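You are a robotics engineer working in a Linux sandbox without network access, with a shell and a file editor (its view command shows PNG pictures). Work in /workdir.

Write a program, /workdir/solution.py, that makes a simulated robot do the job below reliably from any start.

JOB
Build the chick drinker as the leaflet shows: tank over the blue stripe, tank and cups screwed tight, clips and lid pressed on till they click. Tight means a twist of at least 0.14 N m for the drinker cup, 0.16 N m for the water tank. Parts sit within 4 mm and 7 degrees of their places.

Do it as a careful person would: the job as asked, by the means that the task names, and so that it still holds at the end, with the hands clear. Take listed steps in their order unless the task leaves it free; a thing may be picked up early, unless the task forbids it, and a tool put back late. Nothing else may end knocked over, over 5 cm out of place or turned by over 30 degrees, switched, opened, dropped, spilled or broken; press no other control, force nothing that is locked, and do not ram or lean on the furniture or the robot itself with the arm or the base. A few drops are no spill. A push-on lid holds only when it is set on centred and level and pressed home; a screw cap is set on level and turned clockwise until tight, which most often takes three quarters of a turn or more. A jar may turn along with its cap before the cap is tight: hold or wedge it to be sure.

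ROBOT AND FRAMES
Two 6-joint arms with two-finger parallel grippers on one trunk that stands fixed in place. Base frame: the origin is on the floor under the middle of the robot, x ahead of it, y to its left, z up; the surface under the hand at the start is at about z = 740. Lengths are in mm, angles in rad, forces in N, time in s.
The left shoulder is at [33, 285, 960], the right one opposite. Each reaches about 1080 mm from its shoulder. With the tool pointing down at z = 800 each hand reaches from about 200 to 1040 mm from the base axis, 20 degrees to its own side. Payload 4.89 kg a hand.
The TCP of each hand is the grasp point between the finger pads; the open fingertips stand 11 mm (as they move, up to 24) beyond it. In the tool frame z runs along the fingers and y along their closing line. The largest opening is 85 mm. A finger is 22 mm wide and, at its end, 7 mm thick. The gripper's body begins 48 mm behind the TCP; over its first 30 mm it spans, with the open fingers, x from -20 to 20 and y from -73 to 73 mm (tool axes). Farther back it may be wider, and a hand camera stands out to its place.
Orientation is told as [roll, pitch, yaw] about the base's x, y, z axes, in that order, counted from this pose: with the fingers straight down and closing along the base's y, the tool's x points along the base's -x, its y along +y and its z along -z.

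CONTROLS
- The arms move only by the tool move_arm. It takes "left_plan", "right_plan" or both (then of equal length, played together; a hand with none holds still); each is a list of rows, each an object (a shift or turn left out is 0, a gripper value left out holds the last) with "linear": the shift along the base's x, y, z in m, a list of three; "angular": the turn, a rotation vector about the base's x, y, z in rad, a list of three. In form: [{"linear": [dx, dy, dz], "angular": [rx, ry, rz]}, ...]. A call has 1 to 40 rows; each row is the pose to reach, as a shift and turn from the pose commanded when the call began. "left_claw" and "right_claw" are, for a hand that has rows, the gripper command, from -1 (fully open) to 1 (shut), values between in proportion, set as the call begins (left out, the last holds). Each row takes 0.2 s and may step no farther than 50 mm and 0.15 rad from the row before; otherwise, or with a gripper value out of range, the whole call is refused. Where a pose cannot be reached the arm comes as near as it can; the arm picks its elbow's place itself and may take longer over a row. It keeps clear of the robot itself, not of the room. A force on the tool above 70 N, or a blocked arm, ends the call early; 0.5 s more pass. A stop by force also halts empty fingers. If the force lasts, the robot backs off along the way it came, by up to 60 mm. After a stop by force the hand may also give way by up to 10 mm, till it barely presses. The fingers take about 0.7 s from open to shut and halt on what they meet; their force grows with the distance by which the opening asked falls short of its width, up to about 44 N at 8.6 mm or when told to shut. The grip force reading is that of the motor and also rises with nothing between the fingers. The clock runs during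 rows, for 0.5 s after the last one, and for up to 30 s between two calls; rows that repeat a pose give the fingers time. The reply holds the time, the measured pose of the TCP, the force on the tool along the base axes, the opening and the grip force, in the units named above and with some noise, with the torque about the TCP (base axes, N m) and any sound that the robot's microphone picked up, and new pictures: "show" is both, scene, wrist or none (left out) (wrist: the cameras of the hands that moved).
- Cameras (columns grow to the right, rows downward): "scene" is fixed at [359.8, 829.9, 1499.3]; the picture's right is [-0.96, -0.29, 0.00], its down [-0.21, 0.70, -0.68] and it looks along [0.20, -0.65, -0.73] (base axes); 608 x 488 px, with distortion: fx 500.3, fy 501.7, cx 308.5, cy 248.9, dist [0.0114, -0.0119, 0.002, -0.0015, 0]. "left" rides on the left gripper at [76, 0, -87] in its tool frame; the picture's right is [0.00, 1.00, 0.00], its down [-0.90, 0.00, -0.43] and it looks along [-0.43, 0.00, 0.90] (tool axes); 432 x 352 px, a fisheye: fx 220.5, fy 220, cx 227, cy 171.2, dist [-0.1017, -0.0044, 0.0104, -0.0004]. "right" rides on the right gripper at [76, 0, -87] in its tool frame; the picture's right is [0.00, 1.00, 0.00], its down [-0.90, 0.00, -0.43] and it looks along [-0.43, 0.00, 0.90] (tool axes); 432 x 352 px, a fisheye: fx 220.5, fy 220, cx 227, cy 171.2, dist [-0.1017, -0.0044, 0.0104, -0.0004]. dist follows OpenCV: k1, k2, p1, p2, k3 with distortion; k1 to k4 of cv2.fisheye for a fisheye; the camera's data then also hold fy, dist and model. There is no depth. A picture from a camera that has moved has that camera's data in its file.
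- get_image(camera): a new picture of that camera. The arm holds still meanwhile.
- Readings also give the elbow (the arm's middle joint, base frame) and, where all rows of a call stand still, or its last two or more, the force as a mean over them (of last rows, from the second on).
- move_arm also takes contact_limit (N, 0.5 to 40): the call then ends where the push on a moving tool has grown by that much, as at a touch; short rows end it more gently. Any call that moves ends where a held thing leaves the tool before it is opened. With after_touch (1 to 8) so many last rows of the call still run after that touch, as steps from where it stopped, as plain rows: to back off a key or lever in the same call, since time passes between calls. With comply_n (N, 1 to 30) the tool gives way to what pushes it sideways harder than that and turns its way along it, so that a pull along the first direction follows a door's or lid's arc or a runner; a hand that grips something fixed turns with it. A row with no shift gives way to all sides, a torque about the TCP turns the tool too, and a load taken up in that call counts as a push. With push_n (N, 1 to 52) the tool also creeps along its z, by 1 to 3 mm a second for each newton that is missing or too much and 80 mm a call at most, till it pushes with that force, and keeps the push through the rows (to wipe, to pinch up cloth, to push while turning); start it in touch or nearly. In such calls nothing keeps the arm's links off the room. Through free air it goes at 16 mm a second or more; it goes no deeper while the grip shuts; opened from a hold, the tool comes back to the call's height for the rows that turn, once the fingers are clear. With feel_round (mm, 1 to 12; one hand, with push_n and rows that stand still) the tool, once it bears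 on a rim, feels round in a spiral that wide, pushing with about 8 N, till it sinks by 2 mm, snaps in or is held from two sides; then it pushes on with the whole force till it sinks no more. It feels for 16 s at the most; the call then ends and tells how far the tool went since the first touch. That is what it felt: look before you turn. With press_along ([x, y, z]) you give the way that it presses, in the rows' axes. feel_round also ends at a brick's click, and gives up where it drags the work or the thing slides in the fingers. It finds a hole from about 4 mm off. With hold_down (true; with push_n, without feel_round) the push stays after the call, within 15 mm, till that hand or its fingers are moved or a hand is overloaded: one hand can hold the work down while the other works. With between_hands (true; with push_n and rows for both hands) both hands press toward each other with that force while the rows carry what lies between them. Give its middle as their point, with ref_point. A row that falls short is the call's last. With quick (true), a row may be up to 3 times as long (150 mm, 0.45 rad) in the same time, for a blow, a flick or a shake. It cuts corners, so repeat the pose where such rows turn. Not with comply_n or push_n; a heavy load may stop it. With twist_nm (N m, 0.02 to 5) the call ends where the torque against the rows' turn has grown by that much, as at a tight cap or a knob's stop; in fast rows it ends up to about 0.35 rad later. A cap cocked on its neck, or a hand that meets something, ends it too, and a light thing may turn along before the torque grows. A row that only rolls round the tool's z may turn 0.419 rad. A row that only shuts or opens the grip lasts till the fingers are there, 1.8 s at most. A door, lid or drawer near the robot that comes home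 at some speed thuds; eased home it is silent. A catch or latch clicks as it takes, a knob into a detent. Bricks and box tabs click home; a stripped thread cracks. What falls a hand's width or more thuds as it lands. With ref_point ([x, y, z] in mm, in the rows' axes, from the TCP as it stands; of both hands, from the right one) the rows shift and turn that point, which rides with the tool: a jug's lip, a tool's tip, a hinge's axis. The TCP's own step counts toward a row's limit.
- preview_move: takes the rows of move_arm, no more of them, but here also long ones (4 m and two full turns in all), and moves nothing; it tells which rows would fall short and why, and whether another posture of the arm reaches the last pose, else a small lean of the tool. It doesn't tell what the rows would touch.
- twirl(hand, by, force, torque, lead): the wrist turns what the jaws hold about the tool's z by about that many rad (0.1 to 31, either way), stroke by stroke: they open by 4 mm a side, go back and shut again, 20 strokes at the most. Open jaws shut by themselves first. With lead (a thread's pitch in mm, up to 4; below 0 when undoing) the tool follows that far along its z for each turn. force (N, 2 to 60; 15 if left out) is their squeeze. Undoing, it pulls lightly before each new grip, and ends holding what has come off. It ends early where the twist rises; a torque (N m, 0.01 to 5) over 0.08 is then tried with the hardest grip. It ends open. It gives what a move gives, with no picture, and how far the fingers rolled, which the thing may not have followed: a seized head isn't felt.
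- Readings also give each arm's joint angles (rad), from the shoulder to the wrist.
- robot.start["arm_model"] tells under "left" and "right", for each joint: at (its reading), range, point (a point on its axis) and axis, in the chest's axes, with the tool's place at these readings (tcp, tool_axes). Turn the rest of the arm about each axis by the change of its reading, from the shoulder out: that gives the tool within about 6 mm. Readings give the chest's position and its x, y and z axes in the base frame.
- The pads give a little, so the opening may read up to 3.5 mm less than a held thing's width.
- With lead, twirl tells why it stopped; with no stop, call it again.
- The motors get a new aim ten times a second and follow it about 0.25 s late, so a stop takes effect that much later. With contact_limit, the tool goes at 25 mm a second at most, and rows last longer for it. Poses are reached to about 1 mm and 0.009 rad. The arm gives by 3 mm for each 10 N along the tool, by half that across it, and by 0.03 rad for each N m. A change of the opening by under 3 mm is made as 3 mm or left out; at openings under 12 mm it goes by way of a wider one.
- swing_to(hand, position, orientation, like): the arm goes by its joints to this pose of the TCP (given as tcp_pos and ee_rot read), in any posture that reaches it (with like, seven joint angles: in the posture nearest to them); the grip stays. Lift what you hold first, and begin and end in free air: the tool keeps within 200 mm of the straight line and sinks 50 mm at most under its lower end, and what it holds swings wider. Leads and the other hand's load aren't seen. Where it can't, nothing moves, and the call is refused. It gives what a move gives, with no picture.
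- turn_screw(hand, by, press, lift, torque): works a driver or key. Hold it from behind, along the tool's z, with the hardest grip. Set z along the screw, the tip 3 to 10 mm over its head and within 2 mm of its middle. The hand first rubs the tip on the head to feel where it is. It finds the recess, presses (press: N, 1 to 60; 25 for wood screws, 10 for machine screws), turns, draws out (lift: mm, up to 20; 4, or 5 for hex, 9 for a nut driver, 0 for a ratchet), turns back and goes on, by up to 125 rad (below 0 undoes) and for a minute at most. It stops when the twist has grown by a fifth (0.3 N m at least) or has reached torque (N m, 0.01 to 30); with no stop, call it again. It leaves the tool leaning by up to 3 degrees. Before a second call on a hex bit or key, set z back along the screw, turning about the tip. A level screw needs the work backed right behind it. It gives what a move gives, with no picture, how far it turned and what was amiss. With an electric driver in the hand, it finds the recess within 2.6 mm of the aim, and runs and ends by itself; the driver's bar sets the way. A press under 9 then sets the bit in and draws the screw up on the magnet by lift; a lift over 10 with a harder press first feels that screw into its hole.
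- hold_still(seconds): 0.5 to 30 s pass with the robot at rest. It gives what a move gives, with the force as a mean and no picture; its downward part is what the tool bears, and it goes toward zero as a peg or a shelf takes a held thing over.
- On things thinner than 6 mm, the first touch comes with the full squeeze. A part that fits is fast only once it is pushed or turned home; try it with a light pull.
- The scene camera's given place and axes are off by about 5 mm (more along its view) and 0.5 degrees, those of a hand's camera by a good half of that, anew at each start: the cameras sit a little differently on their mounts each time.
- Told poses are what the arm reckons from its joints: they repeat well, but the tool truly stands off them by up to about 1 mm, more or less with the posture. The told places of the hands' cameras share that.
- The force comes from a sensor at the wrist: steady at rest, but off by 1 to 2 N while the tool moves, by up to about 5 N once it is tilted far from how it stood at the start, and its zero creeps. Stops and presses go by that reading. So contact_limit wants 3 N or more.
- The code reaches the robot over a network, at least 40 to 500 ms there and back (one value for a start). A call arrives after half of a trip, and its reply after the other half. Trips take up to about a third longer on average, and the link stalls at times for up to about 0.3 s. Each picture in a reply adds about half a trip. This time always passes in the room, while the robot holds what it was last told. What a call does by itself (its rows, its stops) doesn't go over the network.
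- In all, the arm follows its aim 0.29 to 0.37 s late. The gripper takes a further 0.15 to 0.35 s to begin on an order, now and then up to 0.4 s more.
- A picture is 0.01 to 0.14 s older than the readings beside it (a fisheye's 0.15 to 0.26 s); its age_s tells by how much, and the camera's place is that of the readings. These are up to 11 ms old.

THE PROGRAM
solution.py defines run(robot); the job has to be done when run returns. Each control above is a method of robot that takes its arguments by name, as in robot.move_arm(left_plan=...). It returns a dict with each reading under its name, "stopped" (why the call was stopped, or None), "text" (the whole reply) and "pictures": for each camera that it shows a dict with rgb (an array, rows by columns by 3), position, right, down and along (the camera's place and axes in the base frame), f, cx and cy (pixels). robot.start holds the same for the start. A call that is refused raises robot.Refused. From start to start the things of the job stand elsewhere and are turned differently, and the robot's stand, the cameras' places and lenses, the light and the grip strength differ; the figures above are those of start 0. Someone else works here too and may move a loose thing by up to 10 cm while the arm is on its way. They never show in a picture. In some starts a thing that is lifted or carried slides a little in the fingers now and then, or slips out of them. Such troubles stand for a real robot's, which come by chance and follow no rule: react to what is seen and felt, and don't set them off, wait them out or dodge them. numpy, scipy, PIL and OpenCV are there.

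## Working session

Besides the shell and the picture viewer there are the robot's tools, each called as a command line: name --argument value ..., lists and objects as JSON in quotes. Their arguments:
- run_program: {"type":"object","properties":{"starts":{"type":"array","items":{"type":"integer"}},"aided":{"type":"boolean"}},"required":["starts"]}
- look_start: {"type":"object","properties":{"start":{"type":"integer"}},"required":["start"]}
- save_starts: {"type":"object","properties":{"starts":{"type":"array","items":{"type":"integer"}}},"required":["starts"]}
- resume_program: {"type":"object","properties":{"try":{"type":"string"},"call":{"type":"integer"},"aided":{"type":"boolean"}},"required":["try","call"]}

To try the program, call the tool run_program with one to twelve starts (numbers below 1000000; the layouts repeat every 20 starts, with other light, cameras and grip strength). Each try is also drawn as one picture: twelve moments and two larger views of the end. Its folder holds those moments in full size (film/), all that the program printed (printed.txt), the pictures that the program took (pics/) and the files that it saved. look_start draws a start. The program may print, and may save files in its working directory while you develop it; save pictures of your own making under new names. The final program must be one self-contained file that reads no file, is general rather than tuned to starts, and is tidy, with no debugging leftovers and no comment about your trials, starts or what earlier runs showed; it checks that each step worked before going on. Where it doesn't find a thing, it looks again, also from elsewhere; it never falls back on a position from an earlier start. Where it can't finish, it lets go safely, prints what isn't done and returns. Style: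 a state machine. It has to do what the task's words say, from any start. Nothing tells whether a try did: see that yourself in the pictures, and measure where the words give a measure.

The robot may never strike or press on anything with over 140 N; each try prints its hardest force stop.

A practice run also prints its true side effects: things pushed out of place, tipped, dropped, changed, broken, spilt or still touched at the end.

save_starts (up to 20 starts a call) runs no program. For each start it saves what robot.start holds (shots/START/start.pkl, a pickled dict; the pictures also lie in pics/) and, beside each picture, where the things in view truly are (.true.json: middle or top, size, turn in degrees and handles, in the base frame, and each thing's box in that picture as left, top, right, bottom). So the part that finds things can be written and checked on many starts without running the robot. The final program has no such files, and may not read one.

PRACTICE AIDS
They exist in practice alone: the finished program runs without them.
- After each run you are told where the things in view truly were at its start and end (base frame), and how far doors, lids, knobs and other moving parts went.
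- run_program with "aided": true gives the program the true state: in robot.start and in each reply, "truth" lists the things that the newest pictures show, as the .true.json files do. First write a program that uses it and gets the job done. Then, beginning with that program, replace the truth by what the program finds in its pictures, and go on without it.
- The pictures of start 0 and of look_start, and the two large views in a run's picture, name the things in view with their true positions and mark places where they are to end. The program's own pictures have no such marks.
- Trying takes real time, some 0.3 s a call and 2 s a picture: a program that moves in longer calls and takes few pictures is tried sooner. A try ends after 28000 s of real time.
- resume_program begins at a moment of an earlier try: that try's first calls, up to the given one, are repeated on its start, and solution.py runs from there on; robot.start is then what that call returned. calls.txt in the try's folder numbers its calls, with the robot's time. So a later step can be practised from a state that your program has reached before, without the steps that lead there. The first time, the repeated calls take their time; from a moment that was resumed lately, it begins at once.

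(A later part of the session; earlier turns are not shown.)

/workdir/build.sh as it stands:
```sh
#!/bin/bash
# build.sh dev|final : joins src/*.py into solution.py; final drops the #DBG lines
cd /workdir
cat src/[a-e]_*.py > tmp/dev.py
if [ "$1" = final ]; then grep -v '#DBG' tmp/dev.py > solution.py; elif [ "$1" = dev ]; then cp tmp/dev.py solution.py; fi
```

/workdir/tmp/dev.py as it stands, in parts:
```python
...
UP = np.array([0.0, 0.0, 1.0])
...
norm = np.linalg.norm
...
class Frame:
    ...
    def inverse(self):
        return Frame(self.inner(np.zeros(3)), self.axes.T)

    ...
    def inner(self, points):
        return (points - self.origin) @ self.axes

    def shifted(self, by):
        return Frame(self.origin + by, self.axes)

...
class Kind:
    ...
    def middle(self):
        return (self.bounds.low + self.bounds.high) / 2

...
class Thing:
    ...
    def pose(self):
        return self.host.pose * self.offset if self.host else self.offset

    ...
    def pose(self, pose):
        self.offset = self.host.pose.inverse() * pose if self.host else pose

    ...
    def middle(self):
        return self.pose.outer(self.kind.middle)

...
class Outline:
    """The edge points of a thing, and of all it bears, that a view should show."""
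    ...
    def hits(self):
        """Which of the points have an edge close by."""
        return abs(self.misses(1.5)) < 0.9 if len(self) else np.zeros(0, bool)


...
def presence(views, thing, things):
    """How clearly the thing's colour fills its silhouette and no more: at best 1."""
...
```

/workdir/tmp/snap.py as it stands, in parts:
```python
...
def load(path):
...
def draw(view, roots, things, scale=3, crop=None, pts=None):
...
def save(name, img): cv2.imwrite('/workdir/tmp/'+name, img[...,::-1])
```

```bash
cd /workdir && cat tmp/snap.py tmp/ed.py tmp/log.sh tmp/brief.sh; cat tmp/exp_pop.py; ls runs | tail -50; nproc
```

```text
import sys, pickle, os
os.chdir('/workdir/tmp'); sys.path.insert(0,'/workdir/tmp')
from dev import *
def load(path):
    d = pickle.load(open(path,'rb'))
    cam = Camera(); cam.error = Frame(*d['error']); cam.tints = list(d['tints'])
    view = View(cam, d['pic'], Frame(*d['tool']), d['width'])
    things = [Thing(KINDS[n], Frame(o,a)) for n,o,a,h in d['things']]
    held = None
    for t,(n,o,a,h) in zip(things,d['things']):
        if h>=0: t.attach(things[h])
        if h==-2: held = t
    return view, things, held, d
def draw(view, roots, things, scale=3, crop=None, pts=None):
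    img = cv2.resize(view.lens['rgb'], None, fx=scale, fy=scale, interpolation=cv2.INTER_CUBIC)
    for r in roots:
        o = Outline(view, r, things)
        if len(o):
            for p,h in zip(o.pixels, o.hits()):
                cv2.circle(img, tuple(np.round(((p+0.5)*scale-0.5)*16).astype(int)), 20, (0,255,0) if h else (255,0,0), -1, cv2.LINE_AA, 4)
    if pts is not None:
        for p in view.project(pts)[0]:
            cv2.circle(img, tuple(np.round(((p+0.5)*scale-0.5)*16).astype(int)), 20, (255,0,255), -1, cv2.LINE_AA, 4)
    if crop: img = img[crop[1]*scale:crop[3]*scale, crop[0]*scale:crop[2]*scale]
    return img
def save(name, img): cv2.imwrite('/workdir/tmp/'+name, img[...,::-1])
def sub(path, old, new):
    s = open(path).read()
    assert s.count(old) == 1, (path, old, s.count(old))
    open(path, 'w').write(s.replace(old, new))
def between(path, start, end, new):
    s = open(path).read()
    assert s.count(start) == 1, (start, s.count(start))
    i = s.index(start); j = s.index(end, i + 1)
    open(path, 'w').write(s[:i] + new + s[j:])
A, B, C, D = ['/workdir/src/%s.py' % n for n in ('a_geometry', 'b_vision', 'c_arm', 'd_job')]
#!/bin/bash
# log.sh RUN_GLOB [all]
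f=$(ls -d /workdir/runs/$1 | tail -1)/log.txt
sed -E 's/stopped in row ([0-9]+) \((left|right) hand\): /r\1 /; s/the force on the tool changed by as much as was asked/TOUCH/; s/; the commanded pose.*(heard|$)/ \1/; s/np.float64//g' $f | grep -v "^      rate" | if [ "$2" = all ]; then cat; else grep -v -E "^    #[0-9]+ (picture|[0-9]+s)" ; fi
#!/bin/bash
# brief.sh RUN_GLOB : only the events of interest
/workdir/tmp/log.sh $1 | grep -E "TROUBLE|INJECT|dropped|truths|identified|places|gone|route|escape|spot <|FINISH|SEARCH|confirm 0|confirm 1.[0-2]|rolled.*False" | sed -E 's/Grip\(width=([0-9.]+)[^)]*\)/g\1/; s/array//g; s/ +/ /g' | cut -c1-${2:-200}


def run(robot):
    sounds = []
    arm = Arm(robot, 'left', sounds)
    home = arm.pose
    def clips():
        return [(g['centre'], g['yaw'], g['tilt']) for g in robot.get_image(camera='scene')['truth'] if g['name'].split()[-1] in ('clip', 'tank')]
    def heard():
        a = list(sounds); sounds.clear(); return a
    for w, rx, ry in ((51, 0, 0.02), (51, 0.02, 0), (51, 0, -0.02), (51, -0.02, 0), (51, 0.02, 0.02), (51, -0.02, -0.02), (48, 0, 0.02), (48, 0.02, 0)):
        foot = home.origin - UP * 140
        goal = Frame(foot, turned([rx, ry, 0])) * Frame(-foot) * home
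        arm.settle(goal, 0)
        r = arm.play(arm.pose, [arm.pose], w)
        g = r['left_grasp_force'], arm.width
        arm.feel(-UP * 12, 4, 2)
        a = heard(); f, z = arm.force, arm.pose.origin[2]
        arm.play(arm.pose, [arm.pose.shifted(UP * k) for k in range(1, 10)])
        print((w, rx, ry), g, 'z %.1f' % z, f, a, 'up', arm.force, heard())
        arm.settle(home, 0)
    print(clips(), heard())
004_start0
005_start0
006_start0
007_start0
008_start0
009_start0
010_start0
011_start0
012_start21
012_start22
012_start23
012_start25
012_start26
012_start30
013_start21
013_start23
013_start25
013_start30
014_start12
014_start15
014_start18
014_start2
014_start4
014_start7
015_start0
016_start0
017_start0
017_start1
017_start2
017_start3
018_start1
018_start2
019_start0
019_start12
019_start15
019_start3
019_start4
019_start7
020_start4
020_start7
021_start4
021_start7
022_start45
022_start46
022_start48
022_start49
023_start48
024_start48
025_start48
026_start48
2
```

```bash
cd /workdir && ./build.sh && cat > tmp/t_held.py <<'EOF'
from snap import *
import glob
rows=[]
for f in sorted(glob.glob('/workdir/runs/*/s*_seat_*.pkl')+glob.glob('/workdir/runs/*/s*_down_*.pkl')):
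    try: view, things, held, d = load(f)
    except Exception as e: continue
    if held is None or not d['truth']: continue
    g=[g for g in d['truth'] if g['name'].split()[-1]==held.kind.name]
    if not g: continue
    g=min(g,key=lambda g:norm(held.middle-g['centre']))
    off=held.pose.inner(np.array(g['centre']))-held.kind.middle
    hold=view.tool.inverse()*held.pose
    rows.append((f[14:],held.kind.name,off,hold.origin,g['tilt'],held.pose.tilt))
pickle.dump(rows,open('held_rows.pkl','wb'))
print(len(rows))
import collections
by=collections.defaultdict(list)
for r in rows: by[r[1]].append(r)
for k,v in by.items():
    print(k,len(v),'median off',np.median([r[2] for r in v],0),'median hold z',np.median([r[3][2] for r in v]))
    mz=np.median([r[3][2] for r in v])
    for r in v:
        if norm(r[2])>2.5 or abs(r[3][2]-mz)>3 and abs(r[3][0])<1: print('   ',r[0],r[2],'hold',r[3],'tilt',r[4],'%.1f'%np.degrees(r[5]))
EOF
python3 tmp/t_held.py
```

```text
233
pipe 43 median off [-1.65  0.46 -0.05] median hold z 30.594478391632947
    015_start0/s120_seat_pipe.pkl [-1.45  0.94 -3.2 ] hold [ 0.49 -0.   30.4 ] tilt 0 0.2
    015_start0/s130_down_pipe.pkl [-1.67 -0.03 -3.  ] hold [ 0.49 -0.   30.4 ] tilt 0 0.2
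    015_start0/s154_seat_pipe.pkl [-2.21  0.57 -2.69] hold [-0.02  0.   31.1 ] tilt 1 0.3
    015_start0/s163_seat_pipe.pkl [-2.08  0.29 -3.1 ] hold [-0.02  0.   31.1 ] tilt 0 0.3
    015_start0/s173_down_pipe.pkl [-2.28  0.84 -3.1 ] hold [-0.02  0.   31.1 ] tilt 0 0.2
    015_start0/s206_seat_pipe.pkl [-2.53  0.77  0.9 ] hold [-0.1  0.  30.7] tilt 0 0.2
    015_start0/s229_seat_pipe.pkl [-2.63  0.2   0.2 ] hold [ 0.33  0.   30.6 ] tilt 0 0.1
    015_start0/s246_seat_pipe.pkl [-3.02  0.21  0.39] hold [ 0.33  0.   30.6 ] tilt 0 0.4
    015_start0/s256_down_pipe.pkl [-2.57 -0.03 -2.98] hold [ 0.33  0.   30.6 ] tilt 1 0.4
    015_start0/s289_seat_pipe.pkl [-2.63  0.58 -0.19] hold [-0.08  0.   30.3 ] tilt 0 0.2
    015_start0/s299_down_pipe.pkl [-2.71  0.66  0.3 ] hold [-0.08  0.   30.3 ] tilt 0 0.2
    021_start7/s082_down_pipe.pkl [ 1.09 -0.25 -7.62] hold [-9.24 -0.   12.19] tilt 89 90.2
clip 41 median off [0.4  0.07 0.25] median hold z 26.400173399942105
    021_start4/s288_down_clip.pkl [-2.8   0.25  0.42] hold [10.18  0.   27.63] tilt 18 20.0
plug 32 median off [-0.54 -0.02  0.21] median hold z 28.474632942885762
    022_start45/s155_seat_plug.pkl [-2.79  0.88  0.37] hold [-10.34  -0.    28.65] tilt 1 0.2
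    022_start45/s164_seat_plug.pkl [-3.13  1.17  0.68] hold [-10.34   0.    28.65] tilt 0 0.5
    022_start45/s173_seat_plug.pkl [-2.8   0.42  0.07] hold [-10.34   0.    28.65] tilt 1 0.2
    022_start45/s182_seat_plug.pkl [-3.42  1.16  0.23] hold [-10.34   0.    28.65] tilt 1 0.3
    022_start49/s169_seat_plug.pkl [1.39 0.23 2.11] hold [-10.05  -0.    30.76] tilt 1 0.2
cup 59 median off [-0.49  0.19 -0.25] median hold z 39.83674317235591
    017_start1/s233_down_cup.pkl [-0.17  0.64 -1.56] hold [ 0.17  0.   36.55] tilt 1 0.3
    017_start1/s239_down_cup.pkl [-0.94  0.19 -1.48] hold [ 0.17  0.   36.55] tilt 1 0.6
    017_start1/s245_down_cup.pkl [-0.51  0.6  -1.96] hold [ 0.17  0.   33.91] tilt 1 0.2
    017_start1/s251_down_cup.pkl [-0.14  0.66 -1.98] hold [ 0.17  0.   30.79] tilt 1 0.4
    017_start1/s257_down_cup.pkl [-0.25  0.23 -1.71] hold [ 0.17  0.   28.94] tilt 1 0.2
    017_start1/s263_down_cup.pkl [-0.4   0.28 -1.48] hold [ 0.17  0.   26.25] tilt 0 0.4
    017_start1/s269_down_cup.pkl [-1.4   0.52 -0.6 ] hold [ 0.17  0.   26.25] tilt 1 0.2
    017_start1/s275_down_cup.pkl [-0.61  0.21  0.25] hold [ 0.17  0.   26.25] tilt 0 0.4
    017_start1/s281_down_cup.pkl [-1.06  0.63 -1.09] hold [ 0.17  0.   23.96] tilt 1 0.3
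    017_start1/s287_down_cup.pkl [-1.22  0.52 -0.69] hold [ 0.17  0.   20.59] tilt 1 0.2
    017_start1/s293_down_cup.pkl [-0.8   0.42 -1.6 ] hold [ 0.17  0.   18.22] tilt 1 0.3
    017_start1/s299_down_cup.pkl [-0.78  0.67 -0.84] hold [ 0.17  0.   15.09] tilt 1 0.4
    017_start1/s305_down_cup.pkl [-0.63  0.54 -0.68] hold [ 0.17  0.   15.09] tilt 1 0.4
    017_start1/s311_down_cup.pkl [-1.04  0.2  -0.06] hold [ 0.17  0.   15.09] tilt 1 0.1
    017_start1/s317_down_cup.pkl [-1.19  1.2   0.77] hold [ 0.17  0.   15.09] tilt 0 0.6
    017_start1/s323_down_cup.pkl [-1.32  0.74  0.82] hold [ 0.17  0.   15.09] tilt 0 0.3
    017_start1/s329_down_cup.pkl [-0.72  0.15 -1.17] hold [ 0.17  0.   12.83] tilt 1 0.2
    017_start1/s335_down_cup.pkl [-1.07  0.39 -0.72] hold [ 0.17  0.   12.83] tilt 1 0.4
    017_start1/s341_down_cup.pkl [-1.16  0.49 -5.11] hold [0.17 0.   5.79] tilt 1 0.2
    017_start1/s347_down_cup.pkl [-0.97  0.35 -4.99] hold [0.17 0.   1.98] tilt 2 0.3
    017_start1/s353_down_cup.pkl [-1.56  0.56 -5.14] hold [ 0.17  0.   -1.84] tilt 2 0.1
    021_start4/s960_down_cup.pkl [-6.84 -0.08  3.1 ] hold [16.8  0.  34. ] tilt 71 0.2
float 29 median off [-0.24  0.31  1.58] median hold z 51.08768682409698
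    017_start2/s235_seat_float.pkl [-0.35  0.89  9.43] hold [-0.7  -0.   59.46] tilt 1 0.2
    017_start2/s270_seat_float.pkl [-0.98  0.69 10.11] hold [-0.28 -0.   60.42] tilt 1 0.3
    018_start2/s356_seat_float.pkl [ 1.5  -0.44  8.84] hold [ 0.51  0.   59.49] tilt 0 0.1
    021_start4/s1166_down_float.pkl [-1.32 -0.42  2.87] hold [ 7.45  0.   27.59] tilt 8 4.8
    022_start45/s379_seat_float.pkl [-0.85  0.14  8.69] hold [ 0.05 -0.   59.54] tilt 1 0.4
    022_start45/s400_seat_float.pkl [-1.1  -2.29  8.65] hold [-0.75  0.   57.79] tilt 0 0.2
    022_start46/s291_seat_float.pkl [1.07 0.34 8.7 ] hold [ 0.33 -0.   58.54] tilt 0 0.3
    022_start46/s340_seat_float.pkl [ 0.46 -0.29  9.19] hold [ 0.01  0.   59.14] tilt 0 0.2
    022_start48/s321_seat_float.pkl [0.06 1.33 8.21] hold [-0.14  0.   58.21] tilt 0 0.3
    022_start48/s340_seat_float.pkl [-0.38  1.29  7.46] hold [-0.08  0.   57.85] tilt 1 0.1
    022_start48/s361_seat_float.pkl [-0.63 -1.54  9.07] hold [ 0.34 -0.   59.52] tilt 0 0.2
    022_start49/s401_seat_float.pkl [-1.2   0.72  7.87] hold [ 0.17 -0.   58.21] tilt 1 0.2
    022_start49/s421_seat_float.pkl [-0.62 -1.29  8.31] hold [-0.21 -0.   58.96] tilt 0 0.3
    022_start49/s442_down_float.pkl [-0.24  0.01  9.59] hold [-0.02  0.   60.05] tilt 0 0.3
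tank 13 median off [-0.49  0.4  -0.09] median hold z 131.7042299229579
    022_start48/s415_seat_tank.pkl [ 1.84 -0.05  0.33] hold [ -0.15   0.   139.73] tilt 0 0.0
    022_start49/s499_seat_tank.pkl [ -0.48   0.91 -23.75] hold [ -0.46  -0.   130.85] tilt 1 0.0
    022_start49/s508_seat_tank.pkl [-0.89  0.53 -5.49] hold [ -0.46  -0.   138.01] tilt 0 0.1
strainer 10 median off [ 0.64  0.16 -0.03] median hold z 46.103610245392986
    017_start0/s345_seat_strainer.pkl [ 2.59 -0.11  0.24] hold [-0.25  0.   46.6 ] tilt 0 0.2
lid 6 median off [-0.5  -0.04  2.07] median hold z 40.861273777429005
    017_start0/s363_seat_lid.pkl [ 0.82 -1.77  3.19] hold [-0.08  0.   40.68] tilt 0 0.1
    017_start2/s344_seat_lid.pkl [0.3  0.32 0.05] hold [ 0.29 -0.   45.21] tilt 0 0.2
    018_start2/s449_seat_lid.pkl [-0.59  1.28  2.44] hold [ 0.1  -0.   41.04] tilt 0 0.2
    022_start45/s494_seat_lid.pkl [-0.67 -1.73  1.92] hold [-0.27  0.   39.8 ] tilt 0 0.1
    022_start46/s470_seat_lid.pkl [-0.76  0.49 -9.2 ] hold [-3.47 -0.   39.15] tilt 1 0.3
```

```bash
cd /workdir && cat > tmp/t_held2.py <<'EOF'
from snap import *
import glob, time
rows=[]
t0=time.time()
for f in sorted(glob.glob('/workdir/runs/*/s*_seat_*.pkl')+glob.glob('/workdir/runs/*/s*_down_*.pkl')):
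    try: view, things, held, d = load(f)
    except Exception as e: continue
    if held is None or not d['truth']: continue
    g=[g for g in d['truth'] if g['name'].split()[-1]==held.kind.name]
    if not g: continue
    g=min(g,key=lambda g:norm(held.middle-g['centre']))
    if '017_start1' in f and held.kind.name=='cup' and int(f.split('/s')[-1][:3])>240: continue
    dz=g['centre'][2]-held.middle[2]
    true=held.pose.shifted(UP*dz)
    E,P,N=[],[],[]
    for s in np.arange(-28,29,1.0):
        held.pose=true.shifted(UP*s)
        o=Outline(view,held,things)
        h=o.hits()
        E.append(h.mean() if len(h)>=12 else 0); N.append(len(h))
        P.append(presence([view],held,things))
    rows.append((f[14:],held.kind.name,np.array(E),np.array(P),np.array(N)))
pickle.dump(rows,open('held_curves.pkl','wb'))
print(time.time()-t0)
import matplotlib; matplotlib.use('Agg')
EOF
python3 tmp/t_held2.py; python3 -c "import matplotlib; print(matplotlib.__version__)"
```

```text
Still running in the background as job /tmp/bash_jobs.1000/08db766390dc (pid 16925).
```

```bash
cd /workdir && for r in runs/01[2-9]* runs/02[0-2]*; do [ -f $r/log.txt ] || continue; n=$(basename $r); tmp/log.sh $n all | awk -v n=$n '/^INSERT tank/{p=1; print "== " n} /^RELEASE|^RECOVER|^ALIGN/{p=0} p' | cut -c1-190; done | head -150
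```

```text
== 017_start0
INSERT tank
    #326 856s l <734.1 299.8 1012.0 y-0.534 t0.006> w53.6 F [ 0.2  0.2 -1.4] T [-0.01  0.03  0.01]  
    #327 858s l <735.3 300.5 963.9 y-0.534 t0.004> w53.6 F [-0.2  0.6 -0.7] T [-0.09 -0.01  0.02]  
    #328 859s l <734.3 300.2 963.8 y-0.534 t0.004> w53.6 F [ 0.   0.7 -1. ] T [-0.1   0.01  0.02]  
    #329 861s l <734.2 300.1 955.9 y-0.534 t0.002> w53.6 F [ 0.2  0.5 -0.8] T [-0.16  0.06  0.02] {'contact_limit': 4} r6 TOUCH 
  short 0.9 aside [ 0.12 -0.19 -5.9 ]
SCREW tank
    #330 926s l <735.5 300.7 952.2 y-2.623 t0.009> w66.4 F [ 0.   1.  -0.2] T [-0.16  0.02  0.02] {'by': 22, 'force': 20, 'torque': 0.28, 'lead': 1.5}  fingers rolled: 17.802 strokes: 7
    #331 950s l <735.2 300.4 952.6 y0.501 t0.004> w67.3 F [ 0.2  0.5 -0.2] T [-0.09  0.05  0.02] {'by': 22, 'force': 20, 'torque': 0.28, 'lead': 1.5} the twist at the wrist rose to the torqu
  rolled 18.465
== 017_start2
INSERT tank
    #307 754s l <684.2 250.7 1010.9 y-0.524 t0.002> w54.0 F [-0.1 -1.4 -0.5] T [ 0.21 -0.02  0.01]  
    #308 755s l <684.9 251.2 963.1 y-0.515 t0.004> w54.0 F [-0.3 -1.1  0.2] T [ 0.14 -0.04  0.02]  
    #309 756s l <684.8 250.9 964.1 y-0.523 t0.004> w54.0 F [ 0.5 -0.5  0.4] T [0.06 0.07 0.02]  
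    #310 758s l <685.0 250.7 954.9 y-0.523 t0.004> w54.0 F [-0.4 -1.1  0.9] T [ 0.14 -0.07  0.01] {'contact_limit': 4} r6 TOUCH 
  short 0.5 aside [-0.28  0.21 -5.48]
SCREW tank
    #311 823s l <685.6 249.9 952.1 y-2.616 t0.003> w67.3 F [ 0.  -0.5  0.1] T [ 0.06 -0.01  0.  ] {'by': 22, 'force': 20, 'torque': 0.28, 'lead': 1.5}  fingers rolled: 17.802 strokes: 7
    #312 847s l <685.4 250.3 952.4 y0.543 t0.000> w67.3 F [-0.5 -0.9  0.2] T [ 0.12 -0.08  0.03] {'by': 22, 'force': 20, 'torque': 0.28, 'lead': 1.5} the twist at the wrist rose to the torqu
  rolled 18.5
== 018_start2
INSERT tank
    #392 945s l <684.8 252.2 1012.3 y-0.511 t0.002> w54.0 F [ 0.3 -0.7 -0.9] T [ 0.1   0.03 -0.01]  
    #393 947s l <685.7 251.2 963.8 y-0.511 t0.002> w54.0 F [ 0.1 -0.9 -0.2] T [0.13 0.   0.  ]  
    #394 948s l <685.3 252.2 963.7 y-0.511 t0.002> w54.0 F [ 0.3 -1.4 -0.5] T [0.2  0.02 0.01]  
    #395 950s l <685.5 252.2 955.5 y-0.511 t0.002> w54.0 F [-0.1 -0.3  0.5] T [0.05 0.01 0.  ] {'contact_limit': 4} r7 TOUCH 
  short 0.5 aside [-0.01  0.39 -5.52]
SCREW tank
    #396 1015s l <686.1 253.6 953.1 y-2.780 t0.018> w67.3 F [-0.4 -1.   0.4] T [ 0.13 -0.06  0.02] {'by': 24.943951023931955, 'force': 20, 'torque': 0.28, 'lead': (1.5)}  fingers rolled: 17.
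    #397 1038s l <686.8 254.0 953.4 y0.558 t0.012> w67.3 F [ 0.1 -1.  -0.2] T [0.14 0.01 0.01] {'by': 8, 'force': 20, 'torque': 0.28, 'lead': (1.5)} the twist at the wrist rose to the torque
  rolled 18.658 True
== 021_start4
INSERT tank
    #1376 3521s l <835.8 355.9 1011.6 y-0.494 t-0.002> w54.4 F [ 1.9  1.5 -0.2] T [-0.23  0.23  0.02]  
    #1377 3523s l <836.2 356.1 963.1 y-0.503 t-0.007> w54.4 F [1.6 1.2 0.2] T [-0.19  0.16  0.03]  
    #1378 3524s l <835.2 356.3 962.9 y-0.494 t-0.002> w54.4 F [2.2 0.9 0.2] T [-0.16  0.25  0.02]  
    #1379 3527s l <835.7 356.3 954.8 y-0.494 t-0.002> w54.0 F [1.7 1.5 1.5] T [-0.24  0.19  0.04] {'contact_limit': 4} r7 TOUCH 
  short 0.5 aside [ 0.11  0.1  -5.55]
SCREW tank
    #1380 3594s l <835.7 356.4 952.1 y-2.587 t-0.004> w68.4 F [2.  1.1 0.7] T [-0.18  0.24  0.03] {'by': 24.943951023931955, 'force': 20, 'torque': 0.28, 'lead': (1.5)}  fingers rolled: 17.8
    #1381 3618s l <836.0 356.0 953.5 y0.532 t-0.006> w68.4 F [1.8 1.5 1.3] T [-0.25  0.21  0.02] {'by': 8, 'force': 20, 'torque': 0.28, 'lead': (1.5)} the twist at the wrist rose to the torq
  rolled 18.465 True
== 022_start45
INSERT tank
    #438 1165s l <672.0 347.0 1012.6 y-0.209 t-0.005> w54.5 F [ 1.1 -0.2 -0.8] T [ 0.04  0.17 -0.01]  
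    #439 1167s l <672.0 346.5 963.9 y-0.209 t-0.004> w54.5 F [ 0.2  0.  -0.1] T [0.   0.03 0.02]  
    #440 1168s l <671.9 346.5 963.9 y-0.209 t-0.003> w54.5 F [ 0.2  0.1 -0.2] T [-0.03  0.04  0.02]  
    #441 1170s l <671.7 347.5 956.3 y-0.209 t-0.002> w54.5 F [0.5 0.6 0.9] T [-0.01  0.01  0.02] {'contact_limit': 4} r7 TOUCH 
  short 1.1 aside [ 0.19  0.7  -6.1 ]
SCREW tank
    #442 1238s l <672.1 347.3 953.1 y-2.487 t-0.007> w68.5 F [ 0.2  0.8 -0.4] T [-0.12  0.03 -0.01] {'by': 24.943951023931955, 'force': 20, 'torque': 0.28, 'lead': (1.5)}  fingers rolled: 17
    #443 1262s l <671.9 347.6 953.4 y0.822 t-0.002> w67.6 F [ 0.6 -0.2 -0.1] T [ 0.02  0.1  -0.02] {'by': 8, 'force': 20, 'torque': 0.28, 'lead': (1.5)} the twist at the wrist rose to the to
  rolled 18.64 True
== 022_start46
INSERT tank
    #415 1206s l <684.3 400.3 1011.2 y-0.525 t-0.009> w54.0 F [ 1.4  0.4 -0.9] T [-0.03  0.19  0.  ]  
    #416 1207s l <683.5 401.1 963.4 y-0.527 t-0.003> w54.0 F [ 0.9  0.4 -0.7] T [-0.04  0.13  0.  ]  
    #417 1209s l <683.4 401.1 963.5 y-0.527 t-0.003> w54.0 F [ 1.   0.2 -0.9] T [0.   0.15 0.01]  
    #418 1211s l <683.9 401.6 954.7 y-0.525 t-0.003> w54.0 F [ 0.8 -0.4  0.9] T [-0.02  0.23  0.01] {'contact_limit': 4} r7 TOUCH 
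  short 0.4 aside [ 0.3   0.52 -5.39]
SCREW tank
    #419 1276s l <685.1 401.4 952.6 y-2.445 t-0.016> w67.2 F [ 1.   0.1 -0.1] T [-0.01  0.14 -0.01] {'by': 24.943951023931955, 'force': 20, 'torque': 0.28, 'lead': (1.5)}  fingers rolled: 17
    #420 1300s l <684.1 402.1 953.4 y-0.696 t-0.010> w67.5 F [ 1.5 -0.1  0.3] T [ 0.03  0.21 -0.01] {'by': 8, 'force': 20, 'torque': 0.28, 'lead': (1.5)} the twist at the wrist rose to the t
  rolled 18.797 True
== 022_start48
INSERT tank
    #416 1061s l <734.9 204.9 1011.1 y-0.508 t-0.002> w54.5 F [ 0.2 -0.3 -0.1] T [0.05 0.01 0.03]  
    #417 1062s l <735.1 204.9 971.6 y-0.515 t-0.002> w54.0 F [-0.6  0.5 -0.3] T [-0.07 -0.1   0.04]  
    #418 1064s l <734.7 205.1 963.3 y-0.515 t-0.002> w54.0 F [-0.3  0.4  0.8] T [-0.03 -0.1   0.04] {'contact_limit': 4} r7 TOUCH 
  short 0.6 aside [ 0.34  0.13 -5.57]
SCREW tank
    #419 1131s l <735.4 205.0 961.1 y-2.784 t-0.004> w67.2 F [-0.5  0.5 -0.4] T [-0.1  -0.09  0.03] {'by': 24.943951023931955, 'force': 20, 'torque': 0.28, 'lead': (1.5)}  heard: snap finger
    #420 1155s l <736.3 205.5 962.0 y0.536 t-0.009> w67.9 F [-0.1 -0.3 -0.1] T [ 0.04 -0.04  0.01] {'by': 8, 'force': 20, 'torque': 0.28, 'lead': (1.5)} the twist at the wrist rose to the to
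  rolled 18.64 True
== 022_start49
INSERT tank
    #500 1250s l <834.8 202.0 1010.4 y-0.524 t-0.000> w53.3 F [ 0.  -0.2 -1.1] T [ 0.05 -0.04  0.02]  
    #501 1251s l <836.2 202.2 976.9 y-0.524 t-0.012> w53.3 F [-0.7  1.3 23.6] T [ 0.08  0.02 -0.01]  
    #502 1252s l <835.7 202.2 968.0 y-0.522 t-0.005> w53.3 F [ 0.3  1.5 32.9] T [ 0.24 -0.06  0.04]  
    #503 1254s l <835.3 201.7 966.4 y-0.522 t-0.003> w53.3 F [1.7 2.  0.4] T [ 0.09 -0.33  0.05] {'contact_limit': 4} r3 TOUCH 
  short 12.5 aside [ -0.4    0.22 -17.55]
    #504 1255s l <835.1 201.7 966.4 y-0.522 t-0.003> w53.3 F [3.9 3.  6.6] T [ 0.23 -0.47  0.  ]  
    #505 1256s l <832.5 200.7 1006.7 y-0.522 t-0.019> w53.3 F [ 0.1 -0.2 -0.5] T [ 0.06 -0.02 -0.02]   heard: pop, pop
== 022_start49
INSERT tank
    #509 1260s l <831.0 202.8 1011.0 y-0.513 t-0.002> w53.3 F [ 0.1 -0.4 -0.7] T [0.09 0.03 0.  ]  
    #510 1262s l <833.1 204.1 970.4 y-0.511 t-0.005> w53.3 F [-0.2 -0.2 -0.4] T [ 0.04 -0.07  0.02]  
    #511 1263s l <832.0 202.8 969.9 y-0.513 t-0.005> w53.3 F [-0.2  0.3  0. ] T [-0.03 -0.05  0.01]  
    #512 1265s l <831.9 203.0 966.6 y-0.511 t-0.005> w53.3 F [0. 0. 1.] T [-0.01  0.    0.01] {'contact_limit': 4} r5 TOUCH 
  short 5.6 aside [  0.24  -0.37 -10.59]
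SCREW tank
    #513 1332s l <832.6 202.4 962.3 y-2.775 t-0.009> w66.4 F [ 0.6  0.5 -0.5] T [-0.06  0.06  0.01] {'by': 24.943951023931955, 'force': 20, 'torque': 0.28, 'lead': (1.5)}  fingers rolled: 17
    #514 1356s l <832.7 202.8 962.7 y0.543 t-0.008> w67.1 F [ 0.3 -0.9 -0.2] T [0.15 0.03 0.  ] {'by': 8, 'force': 20, 'torque': 0.28, 'lead': (1.5)} the twist at the wrist rose to the torqu
  rolled 18.64 True
```

```bash
cd /workdir && for r in runs/01[2-9]* runs/02[0-2]*; do [ -f $r/log.txt ] || continue; n=$(basename $r); grep -H "pop" $r/log.txt | sed -E 's/stopped in row.*heard/ heard/; s/log.txt//' | cut -c1-220; done | head -40; grep -h "heard" runs/022_start48/log.txt | tail -8 | cut -c1-420
```

```text
runs/017_start1/:    #214 504s r <735.6 138.4 920.1 y1.831 t0.005> w48.8 F [-0.1 -0.1 -1.4] T [-0.02 -0.02  0.  ]   heard: pop, pop
runs/017_start2/:    #173 298s l <683.8 -75.2 848.0 y-1.571 t0.005> w48.8 F [ 0.2  0.1 -1.1] T [-0.01  0.03 -0.01]   heard: pop, pop
runs/022_start48/:    #418 1064s l <734.7 205.1 963.3 y-0.515 t-0.002> w54.0 F [-0.3  0.4  0.8] T [-0.03 -0.1   0.04] {'contact_limit': 4}  heard: pop
runs/022_start49/:    #505 1256s l <832.5 200.7 1006.7 y-0.522 t-0.019> w53.3 F [ 0.1 -0.2 -0.5] T [ 0.06 -0.02 -0.02]   heard: pop, pop
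    #86 183s l <735.6 160.7 831.1 y-1.574 t-0.006> w44.9 F [-4.7  2.4 17. ] T [0.03 0.27 0.03]   heard: snap
    #110 225s l <735.6 1.8 830.6 y-1.569 t-0.000> w44.9 F [-3.9  2.5 15.3] T [0.09 0.1  0.01]   heard: snap
    #291 826s r <720.7 -72.1 976.3 y1.518 t-0.007> w0.0 F [-0.3 -1.4  0. ] T [ 0.19 -0.04 -0.02]  stopped in row 7 (right hand): the held thing left the tool; the commanded pose is now the measured one heard: thud
    #418 1064s l <734.7 205.1 963.3 y-0.515 t-0.002> w54.0 F [-0.3  0.4  0.8] T [-0.03 -0.1   0.04] {'contact_limit': 4} stopped in row 7 (left hand): the force on the tool changed by as much as was asked; the commanded pose now lies on the row's line heard: pop
    #419 1131s l <735.4 205.0 961.1 y-2.784 t-0.004> w67.2 F [-0.5  0.5 -0.4] T [-0.1  -0.09  0.03] {'by': 24.943951023931955, 'force': 20, 'torque': 0.28, 'lead': np.float64(1.5)}  heard: snap fingers rolled: 17.977 strokes: 7
```

```bash
cd /workdir && cat /tmp/bash_jobs.1000/08db766390dc/stdout; tail -3 /tmp/bash_jobs.1000/08db766390dc/stderr; cat > tmp/t_held3.py <<'EOF'
import pickle, numpy as np, collections
np.set_printoptions(precision=2, suppress=True, linewidth=220)
rows=pickle.load(open('/workdir/tmp/held_curves.pkl','rb'))
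S=np.arange(-28,29)
depth=dict(tank=28,cup=18,float=15.5,strainer=13.5,lid=13.5,pipe=15,clip=14,plug=19)
by=collections.defaultdict(list)
for r in rows: by[r[1]].append(r)
for k,v in by.items():
    print(k,len(v))
    m=(abs(S)<=depth[k])
    for name,fn in (('E',lambda r:r[2]),('P',lambda r:r[3]),('E+P',lambda r:r[2]+r[3]),('E+2P',lambda r:r[2]+2*r[3])):
        best=np.array([S[m][np.argmax(fn(r)[m])] for r in v])
        print('  %-5s'%name,sorted(collections.Counter(best.tolist()).items()))
    print('   E', np.mean([r[2] for r in v],0)[m][::2]); print('   P', np.mean([r[3] for r in v],0)[m][::2]); print('   N', np.mean([r[4] for r in v],0)[m][::2].round())
EOF
python3 tmp/t_held3.py
```

```text
628.824976682663
    import matplotlib; print(matplotlib.__version__)
    ^^^^^^^^^^^^^^^^^
ModuleNotFoundError: No module named 'matplotlib'
pipe 43
  E     [(-14, 1), (-12, 5), (-10, 1), (-9, 2), (-8, 4), (-7, 1), (-6, 1), (-5, 1), (-4, 4), (-3, 1), (0, 2), (1, 8), (2, 8), (7, 1), (8, 1), (9, 2)]
  P     [(-15, 25), (-4, 1), (-2, 5), (-1, 1), (1, 1), (2, 1), (3, 1), (7, 1), (8, 2), (9, 3), (10, 1), (13, 1)]
  E+P   [(-14, 1), (-12, 5), (-10, 1), (-9, 2), (-8, 4), (-7, 1), (-6, 1), (-4, 2), (-2, 2), (-1, 1), (0, 2), (1, 6), (2, 6), (7, 1), (8, 4), (9, 3), (10, 1)]
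  E+2P  [(-14, 1), (-12, 5), (-10, 1), (-9, 2), (-8, 4), (-7, 1), (-6, 1), (-4, 2), (-2, 3), (-1, 1), (0, 1), (1, 5), (2, 6), (4, 1), (7, 1), (8, 3), (9, 4), (10, 1)]
   E [0.21 0.23 0.27 0.27 0.26 0.29 0.34 0.33 0.4  0.31 0.29 0.28 0.29 0.23 0.24 0.19]
   P [0.05 0.07 0.09 0.11 0.13 0.17 0.19 0.18 0.17 0.16 0.17 0.18 0.18 0.18 0.18 0.18]
   N [127. 123. 119. 115. 111. 109. 107. 105. 102. 101.  98.  95.  90.  85.  81.  76.]
clip 41
  E     [(-7, 1), (-2, 2), (-1, 13), (0, 17), (1, 8)]
  P     [(-14, 8), (-3, 1), (-2, 1), (-1, 3), (0, 15), (1, 6), (2, 1), (3, 1), (10, 1), (11, 2), (12, 1), (14, 1)]
  E+P   [(-2, 1), (-1, 13), (0, 14), (1, 9), (12, 2), (13, 1), (14, 1)]
  E+2P  [(-2, 1), (-1, 12), (0, 14), (1, 9), (10, 1), (11, 1), (12, 1), (13, 1), (14, 1)]
   E [0.1  0.09 0.1  0.09 0.09 0.19 0.15 0.33 0.12 0.1  0.09 0.11 0.12 0.13 0.14]
   P [0.05 0.09 0.13 0.17 0.24 0.33 0.42 0.48 0.43 0.33 0.22 0.14 0.11 0.08 0.02]
   N [72. 69. 67. 65. 65. 65. 65. 64. 63. 65. 63. 65. 64. 65. 65.]
plug 32
  E     [(-2, 2), (-1, 13), (0, 11), (1, 4), (2, 2)]
  P     [(-19, 19), (-18, 1), (-16, 1), (-15, 1), (-13, 1), (-1, 1), (0, 2), (1, 3), (2, 1), (8, 1), (19, 1)]
  E+P   [(-2, 2), (-1, 13), (0, 11), (1, 3), (2, 2), (3, 1)]
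  E+2P  [(-2, 2), (-1, 12), (0, 13), (1, 3), (2, 1), (3, 1)]
   E [0.13 0.08 0.1  0.13 0.13 0.11 0.12 0.16 0.2  0.42 0.37 0.27 0.2  0.18 0.19 0.18 0.16 0.17 0.18 0.2 ]
   P [ 0.18  0.19  0.2   0.2   0.2   0.19  0.19  0.18  0.18  0.21  0.22  0.21  0.19  0.15  0.12  0.1   0.09  0.07  0.04 -0.  ]
   N [61. 59. 57. 56. 57. 56. 54. 53. 52. 52. 50. 50. 50. 51. 51. 51. 51. 51. 52. 51.]
cup 40
  E     [(-1, 1), (0, 14), (1, 17), (2, 7), (13, 1)]
  P     [(-7, 1), (-1, 1), (0, 2), (1, 23), (2, 12), (3, 1)]
  E+P   [(-6, 1), (-1, 1), (0, 14), (1, 17), (2, 7)]
  E+2P  [(-6, 1), (-1, 1), (0, 14), (1, 17), (2, 7)]
   E [0.2  0.15 0.14 0.14 0.14 0.15 0.16 0.18 0.22 0.41 0.34 0.3  0.17 0.17 0.16 0.14 0.12 0.12 0.12]
   P [0.22 0.23 0.23 0.23 0.24 0.24 0.26 0.29 0.52 0.82 0.86 0.84 0.79 0.72 0.66 0.6  0.55 0.48 0.38]
   N [103. 102. 100.  99. 101. 100. 100. 100. 102. 103. 102. 102. 102. 101. 100. 101. 102. 104. 108.]
float 29
  E     [(-10, 1), (-9, 1), (-1, 10), (0, 14), (1, 2), (2, 1)]
  P     [(-1, 1), (0, 1), (1, 8), (2, 6), (3, 6), (4, 6), (6, 1)]
  E+P   [(-1, 8), (0, 16), (1, 3), (2, 1), (4, 1)]
  E+2P  [(-1, 8), (0, 16), (1, 3), (2, 1), (4, 1)]
   E [0.16 0.26 0.36 0.47 0.37 0.33 0.34 0.52 0.46 0.4  0.33 0.25 0.24 0.29 0.33 0.18]
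   P [0.52 0.55 0.57 0.6  0.62 0.64 0.67 0.7  0.72 0.71 0.63 0.5  0.35 0.22 0.12 0.04]
   N [50. 48. 46. 45. 43. 41. 38. 37. 37. 35. 33. 31. 30. 28. 26. 23.]
tank 13
  E     [(0, 9), (1, 3), (2, 1)]
  P     [(0, 1), (1, 2), (2, 1), (3, 1), (12, 1), (13, 2), (14, 3), (18, 1), (26, 1)]
  E+P   [(0, 4), (1, 1), (2, 1), (14, 2), (15, 1), (18, 2), (23, 1), (27, 1)]
  E+2P  [(0, 3), (1, 1), (2, 1), (12, 1), (14, 3), (15, 2), (23, 1), (27, 1)]
   E [0.38 0.39 0.39 0.39 0.4  0.39 0.41 0.4  0.41 0.43 0.43 0.44 0.43 0.47 0.65 0.48 0.5  0.45 0.43 0.44 0.44 0.45 0.46 0.47 0.47 0.48 0.48 0.49 0.5 ]
   P [0.48 0.48 0.47 0.47 0.47 0.47 0.46 0.46 0.46 0.47 0.46 0.46 0.45 0.46 0.51 0.52 0.51 0.52 0.55 0.56 0.6  0.61 0.59 0.58 0.57 0.56 0.55 0.55 0.54]
   N [140. 140. 139. 138. 138. 138. 138. 138. 137. 138. 137. 137. 137. 138. 137. 136. 137. 137. 141. 138. 129. 120. 113. 106. 101.  98.  95.  92.  89.]
strainer 10
  E     [(0, 6), (1, 3), (2, 1)]
  P     [(0, 1), (1, 7), (2, 2)]
  E+P   [(0, 4), (1, 5), (2, 1)]
  E+2P  [(0, 4), (1, 5), (2, 1)]
   E [0.24 0.18 0.15 0.2  0.22 0.24 0.4  0.54 0.22 0.28 0.23 0.16 0.14 0.13]
   P [0.4  0.41 0.42 0.43 0.44 0.5  0.76 0.93 0.91 0.88 0.83 0.76 0.65 0.54]
   N [96. 95. 94. 94. 94. 93. 94. 93. 92. 93. 94. 96. 95. 98.]
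lid 6
  E     [(-4, 1), (-3, 3), (-2, 2)]
  P     [(-2, 1), (0, 1), (1, 4)]
  E+P   [(-4, 1), (-3, 2), (-2, 2), (0, 1)]
  E+2P  [(-4, 1), (-3, 1), (-2, 2), (0, 1), (1, 1)]
   E [0.12 0.13 0.16 0.22 0.29 0.56 0.43 0.44 0.32 0.17 0.13 0.13 0.09 0.11]
   P [0.61 0.65 0.71 0.76 0.82 0.9  0.95 0.96 0.91 0.79 0.65 0.54 0.48 0.43]
   N [54. 51. 49. 48. 47. 46. 45. 46. 47. 47. 46. 46. 47. 46.]
```

```bash
cd /workdir && cat > tmp/t_held4.py <<'EOF'
from snap import *
ims=[]
for f in ('018_start2/s449_seat_lid','022_start46/s470_seat_lid','022_start45/s379_seat_float','022_start49/s499_seat_tank'):
    view, things, held, d = load('/workdir/runs/'+f+'.pkl')
    g=min([g for g in d['truth'] if g['name'].split()[-1]==held.kind.name],key=lambda g:norm(held.middle-g['centre']))
    held.pose=held.pose.shifted(UP*(g['centre'][2]-held.middle[2]))
    print(g)
    ims.append(draw(view,[held],things,3,(110,130,340,330)))
save('o.png',np.vstack([np.hstack(ims[:2]),np.hstack(ims[2:])]))
EOF
python3 tmp/t_held4.py
```

```text
{'name': 'tank lid', 'centre': [714.0, 225.0, 1043.0], 'size': [54.0, 54.0, 28.0], 'yaw': -135.0, 'tilt': 0, 'foot_top_z': [1028.0, 1057.0]}
{'name': 'tank lid', 'centre': [719.0, 382.0, 1034.0], 'size': [54.0, 54.0, 28.0], 'yaw': -147.0, 'tilt': 1, 'foot_top_z': [1019.0, 1048.0]}
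{'name': 'cup float', 'centre': [699.0, 141.0, 916.0], 'size': [30.0, 30.0, 42.0], 'yaw': -71.0, 'tilt': 1, 'foot_top_z': [895.0, 938.0]}
{'name': 'water tank', 'centre': [869.0, 182.0, 926.0], 'size': [54.0, 54.0, 140.0], 'yaw': -64.0, 'tilt': 1, 'foot_top_z': [855.0, 996.0]}
```

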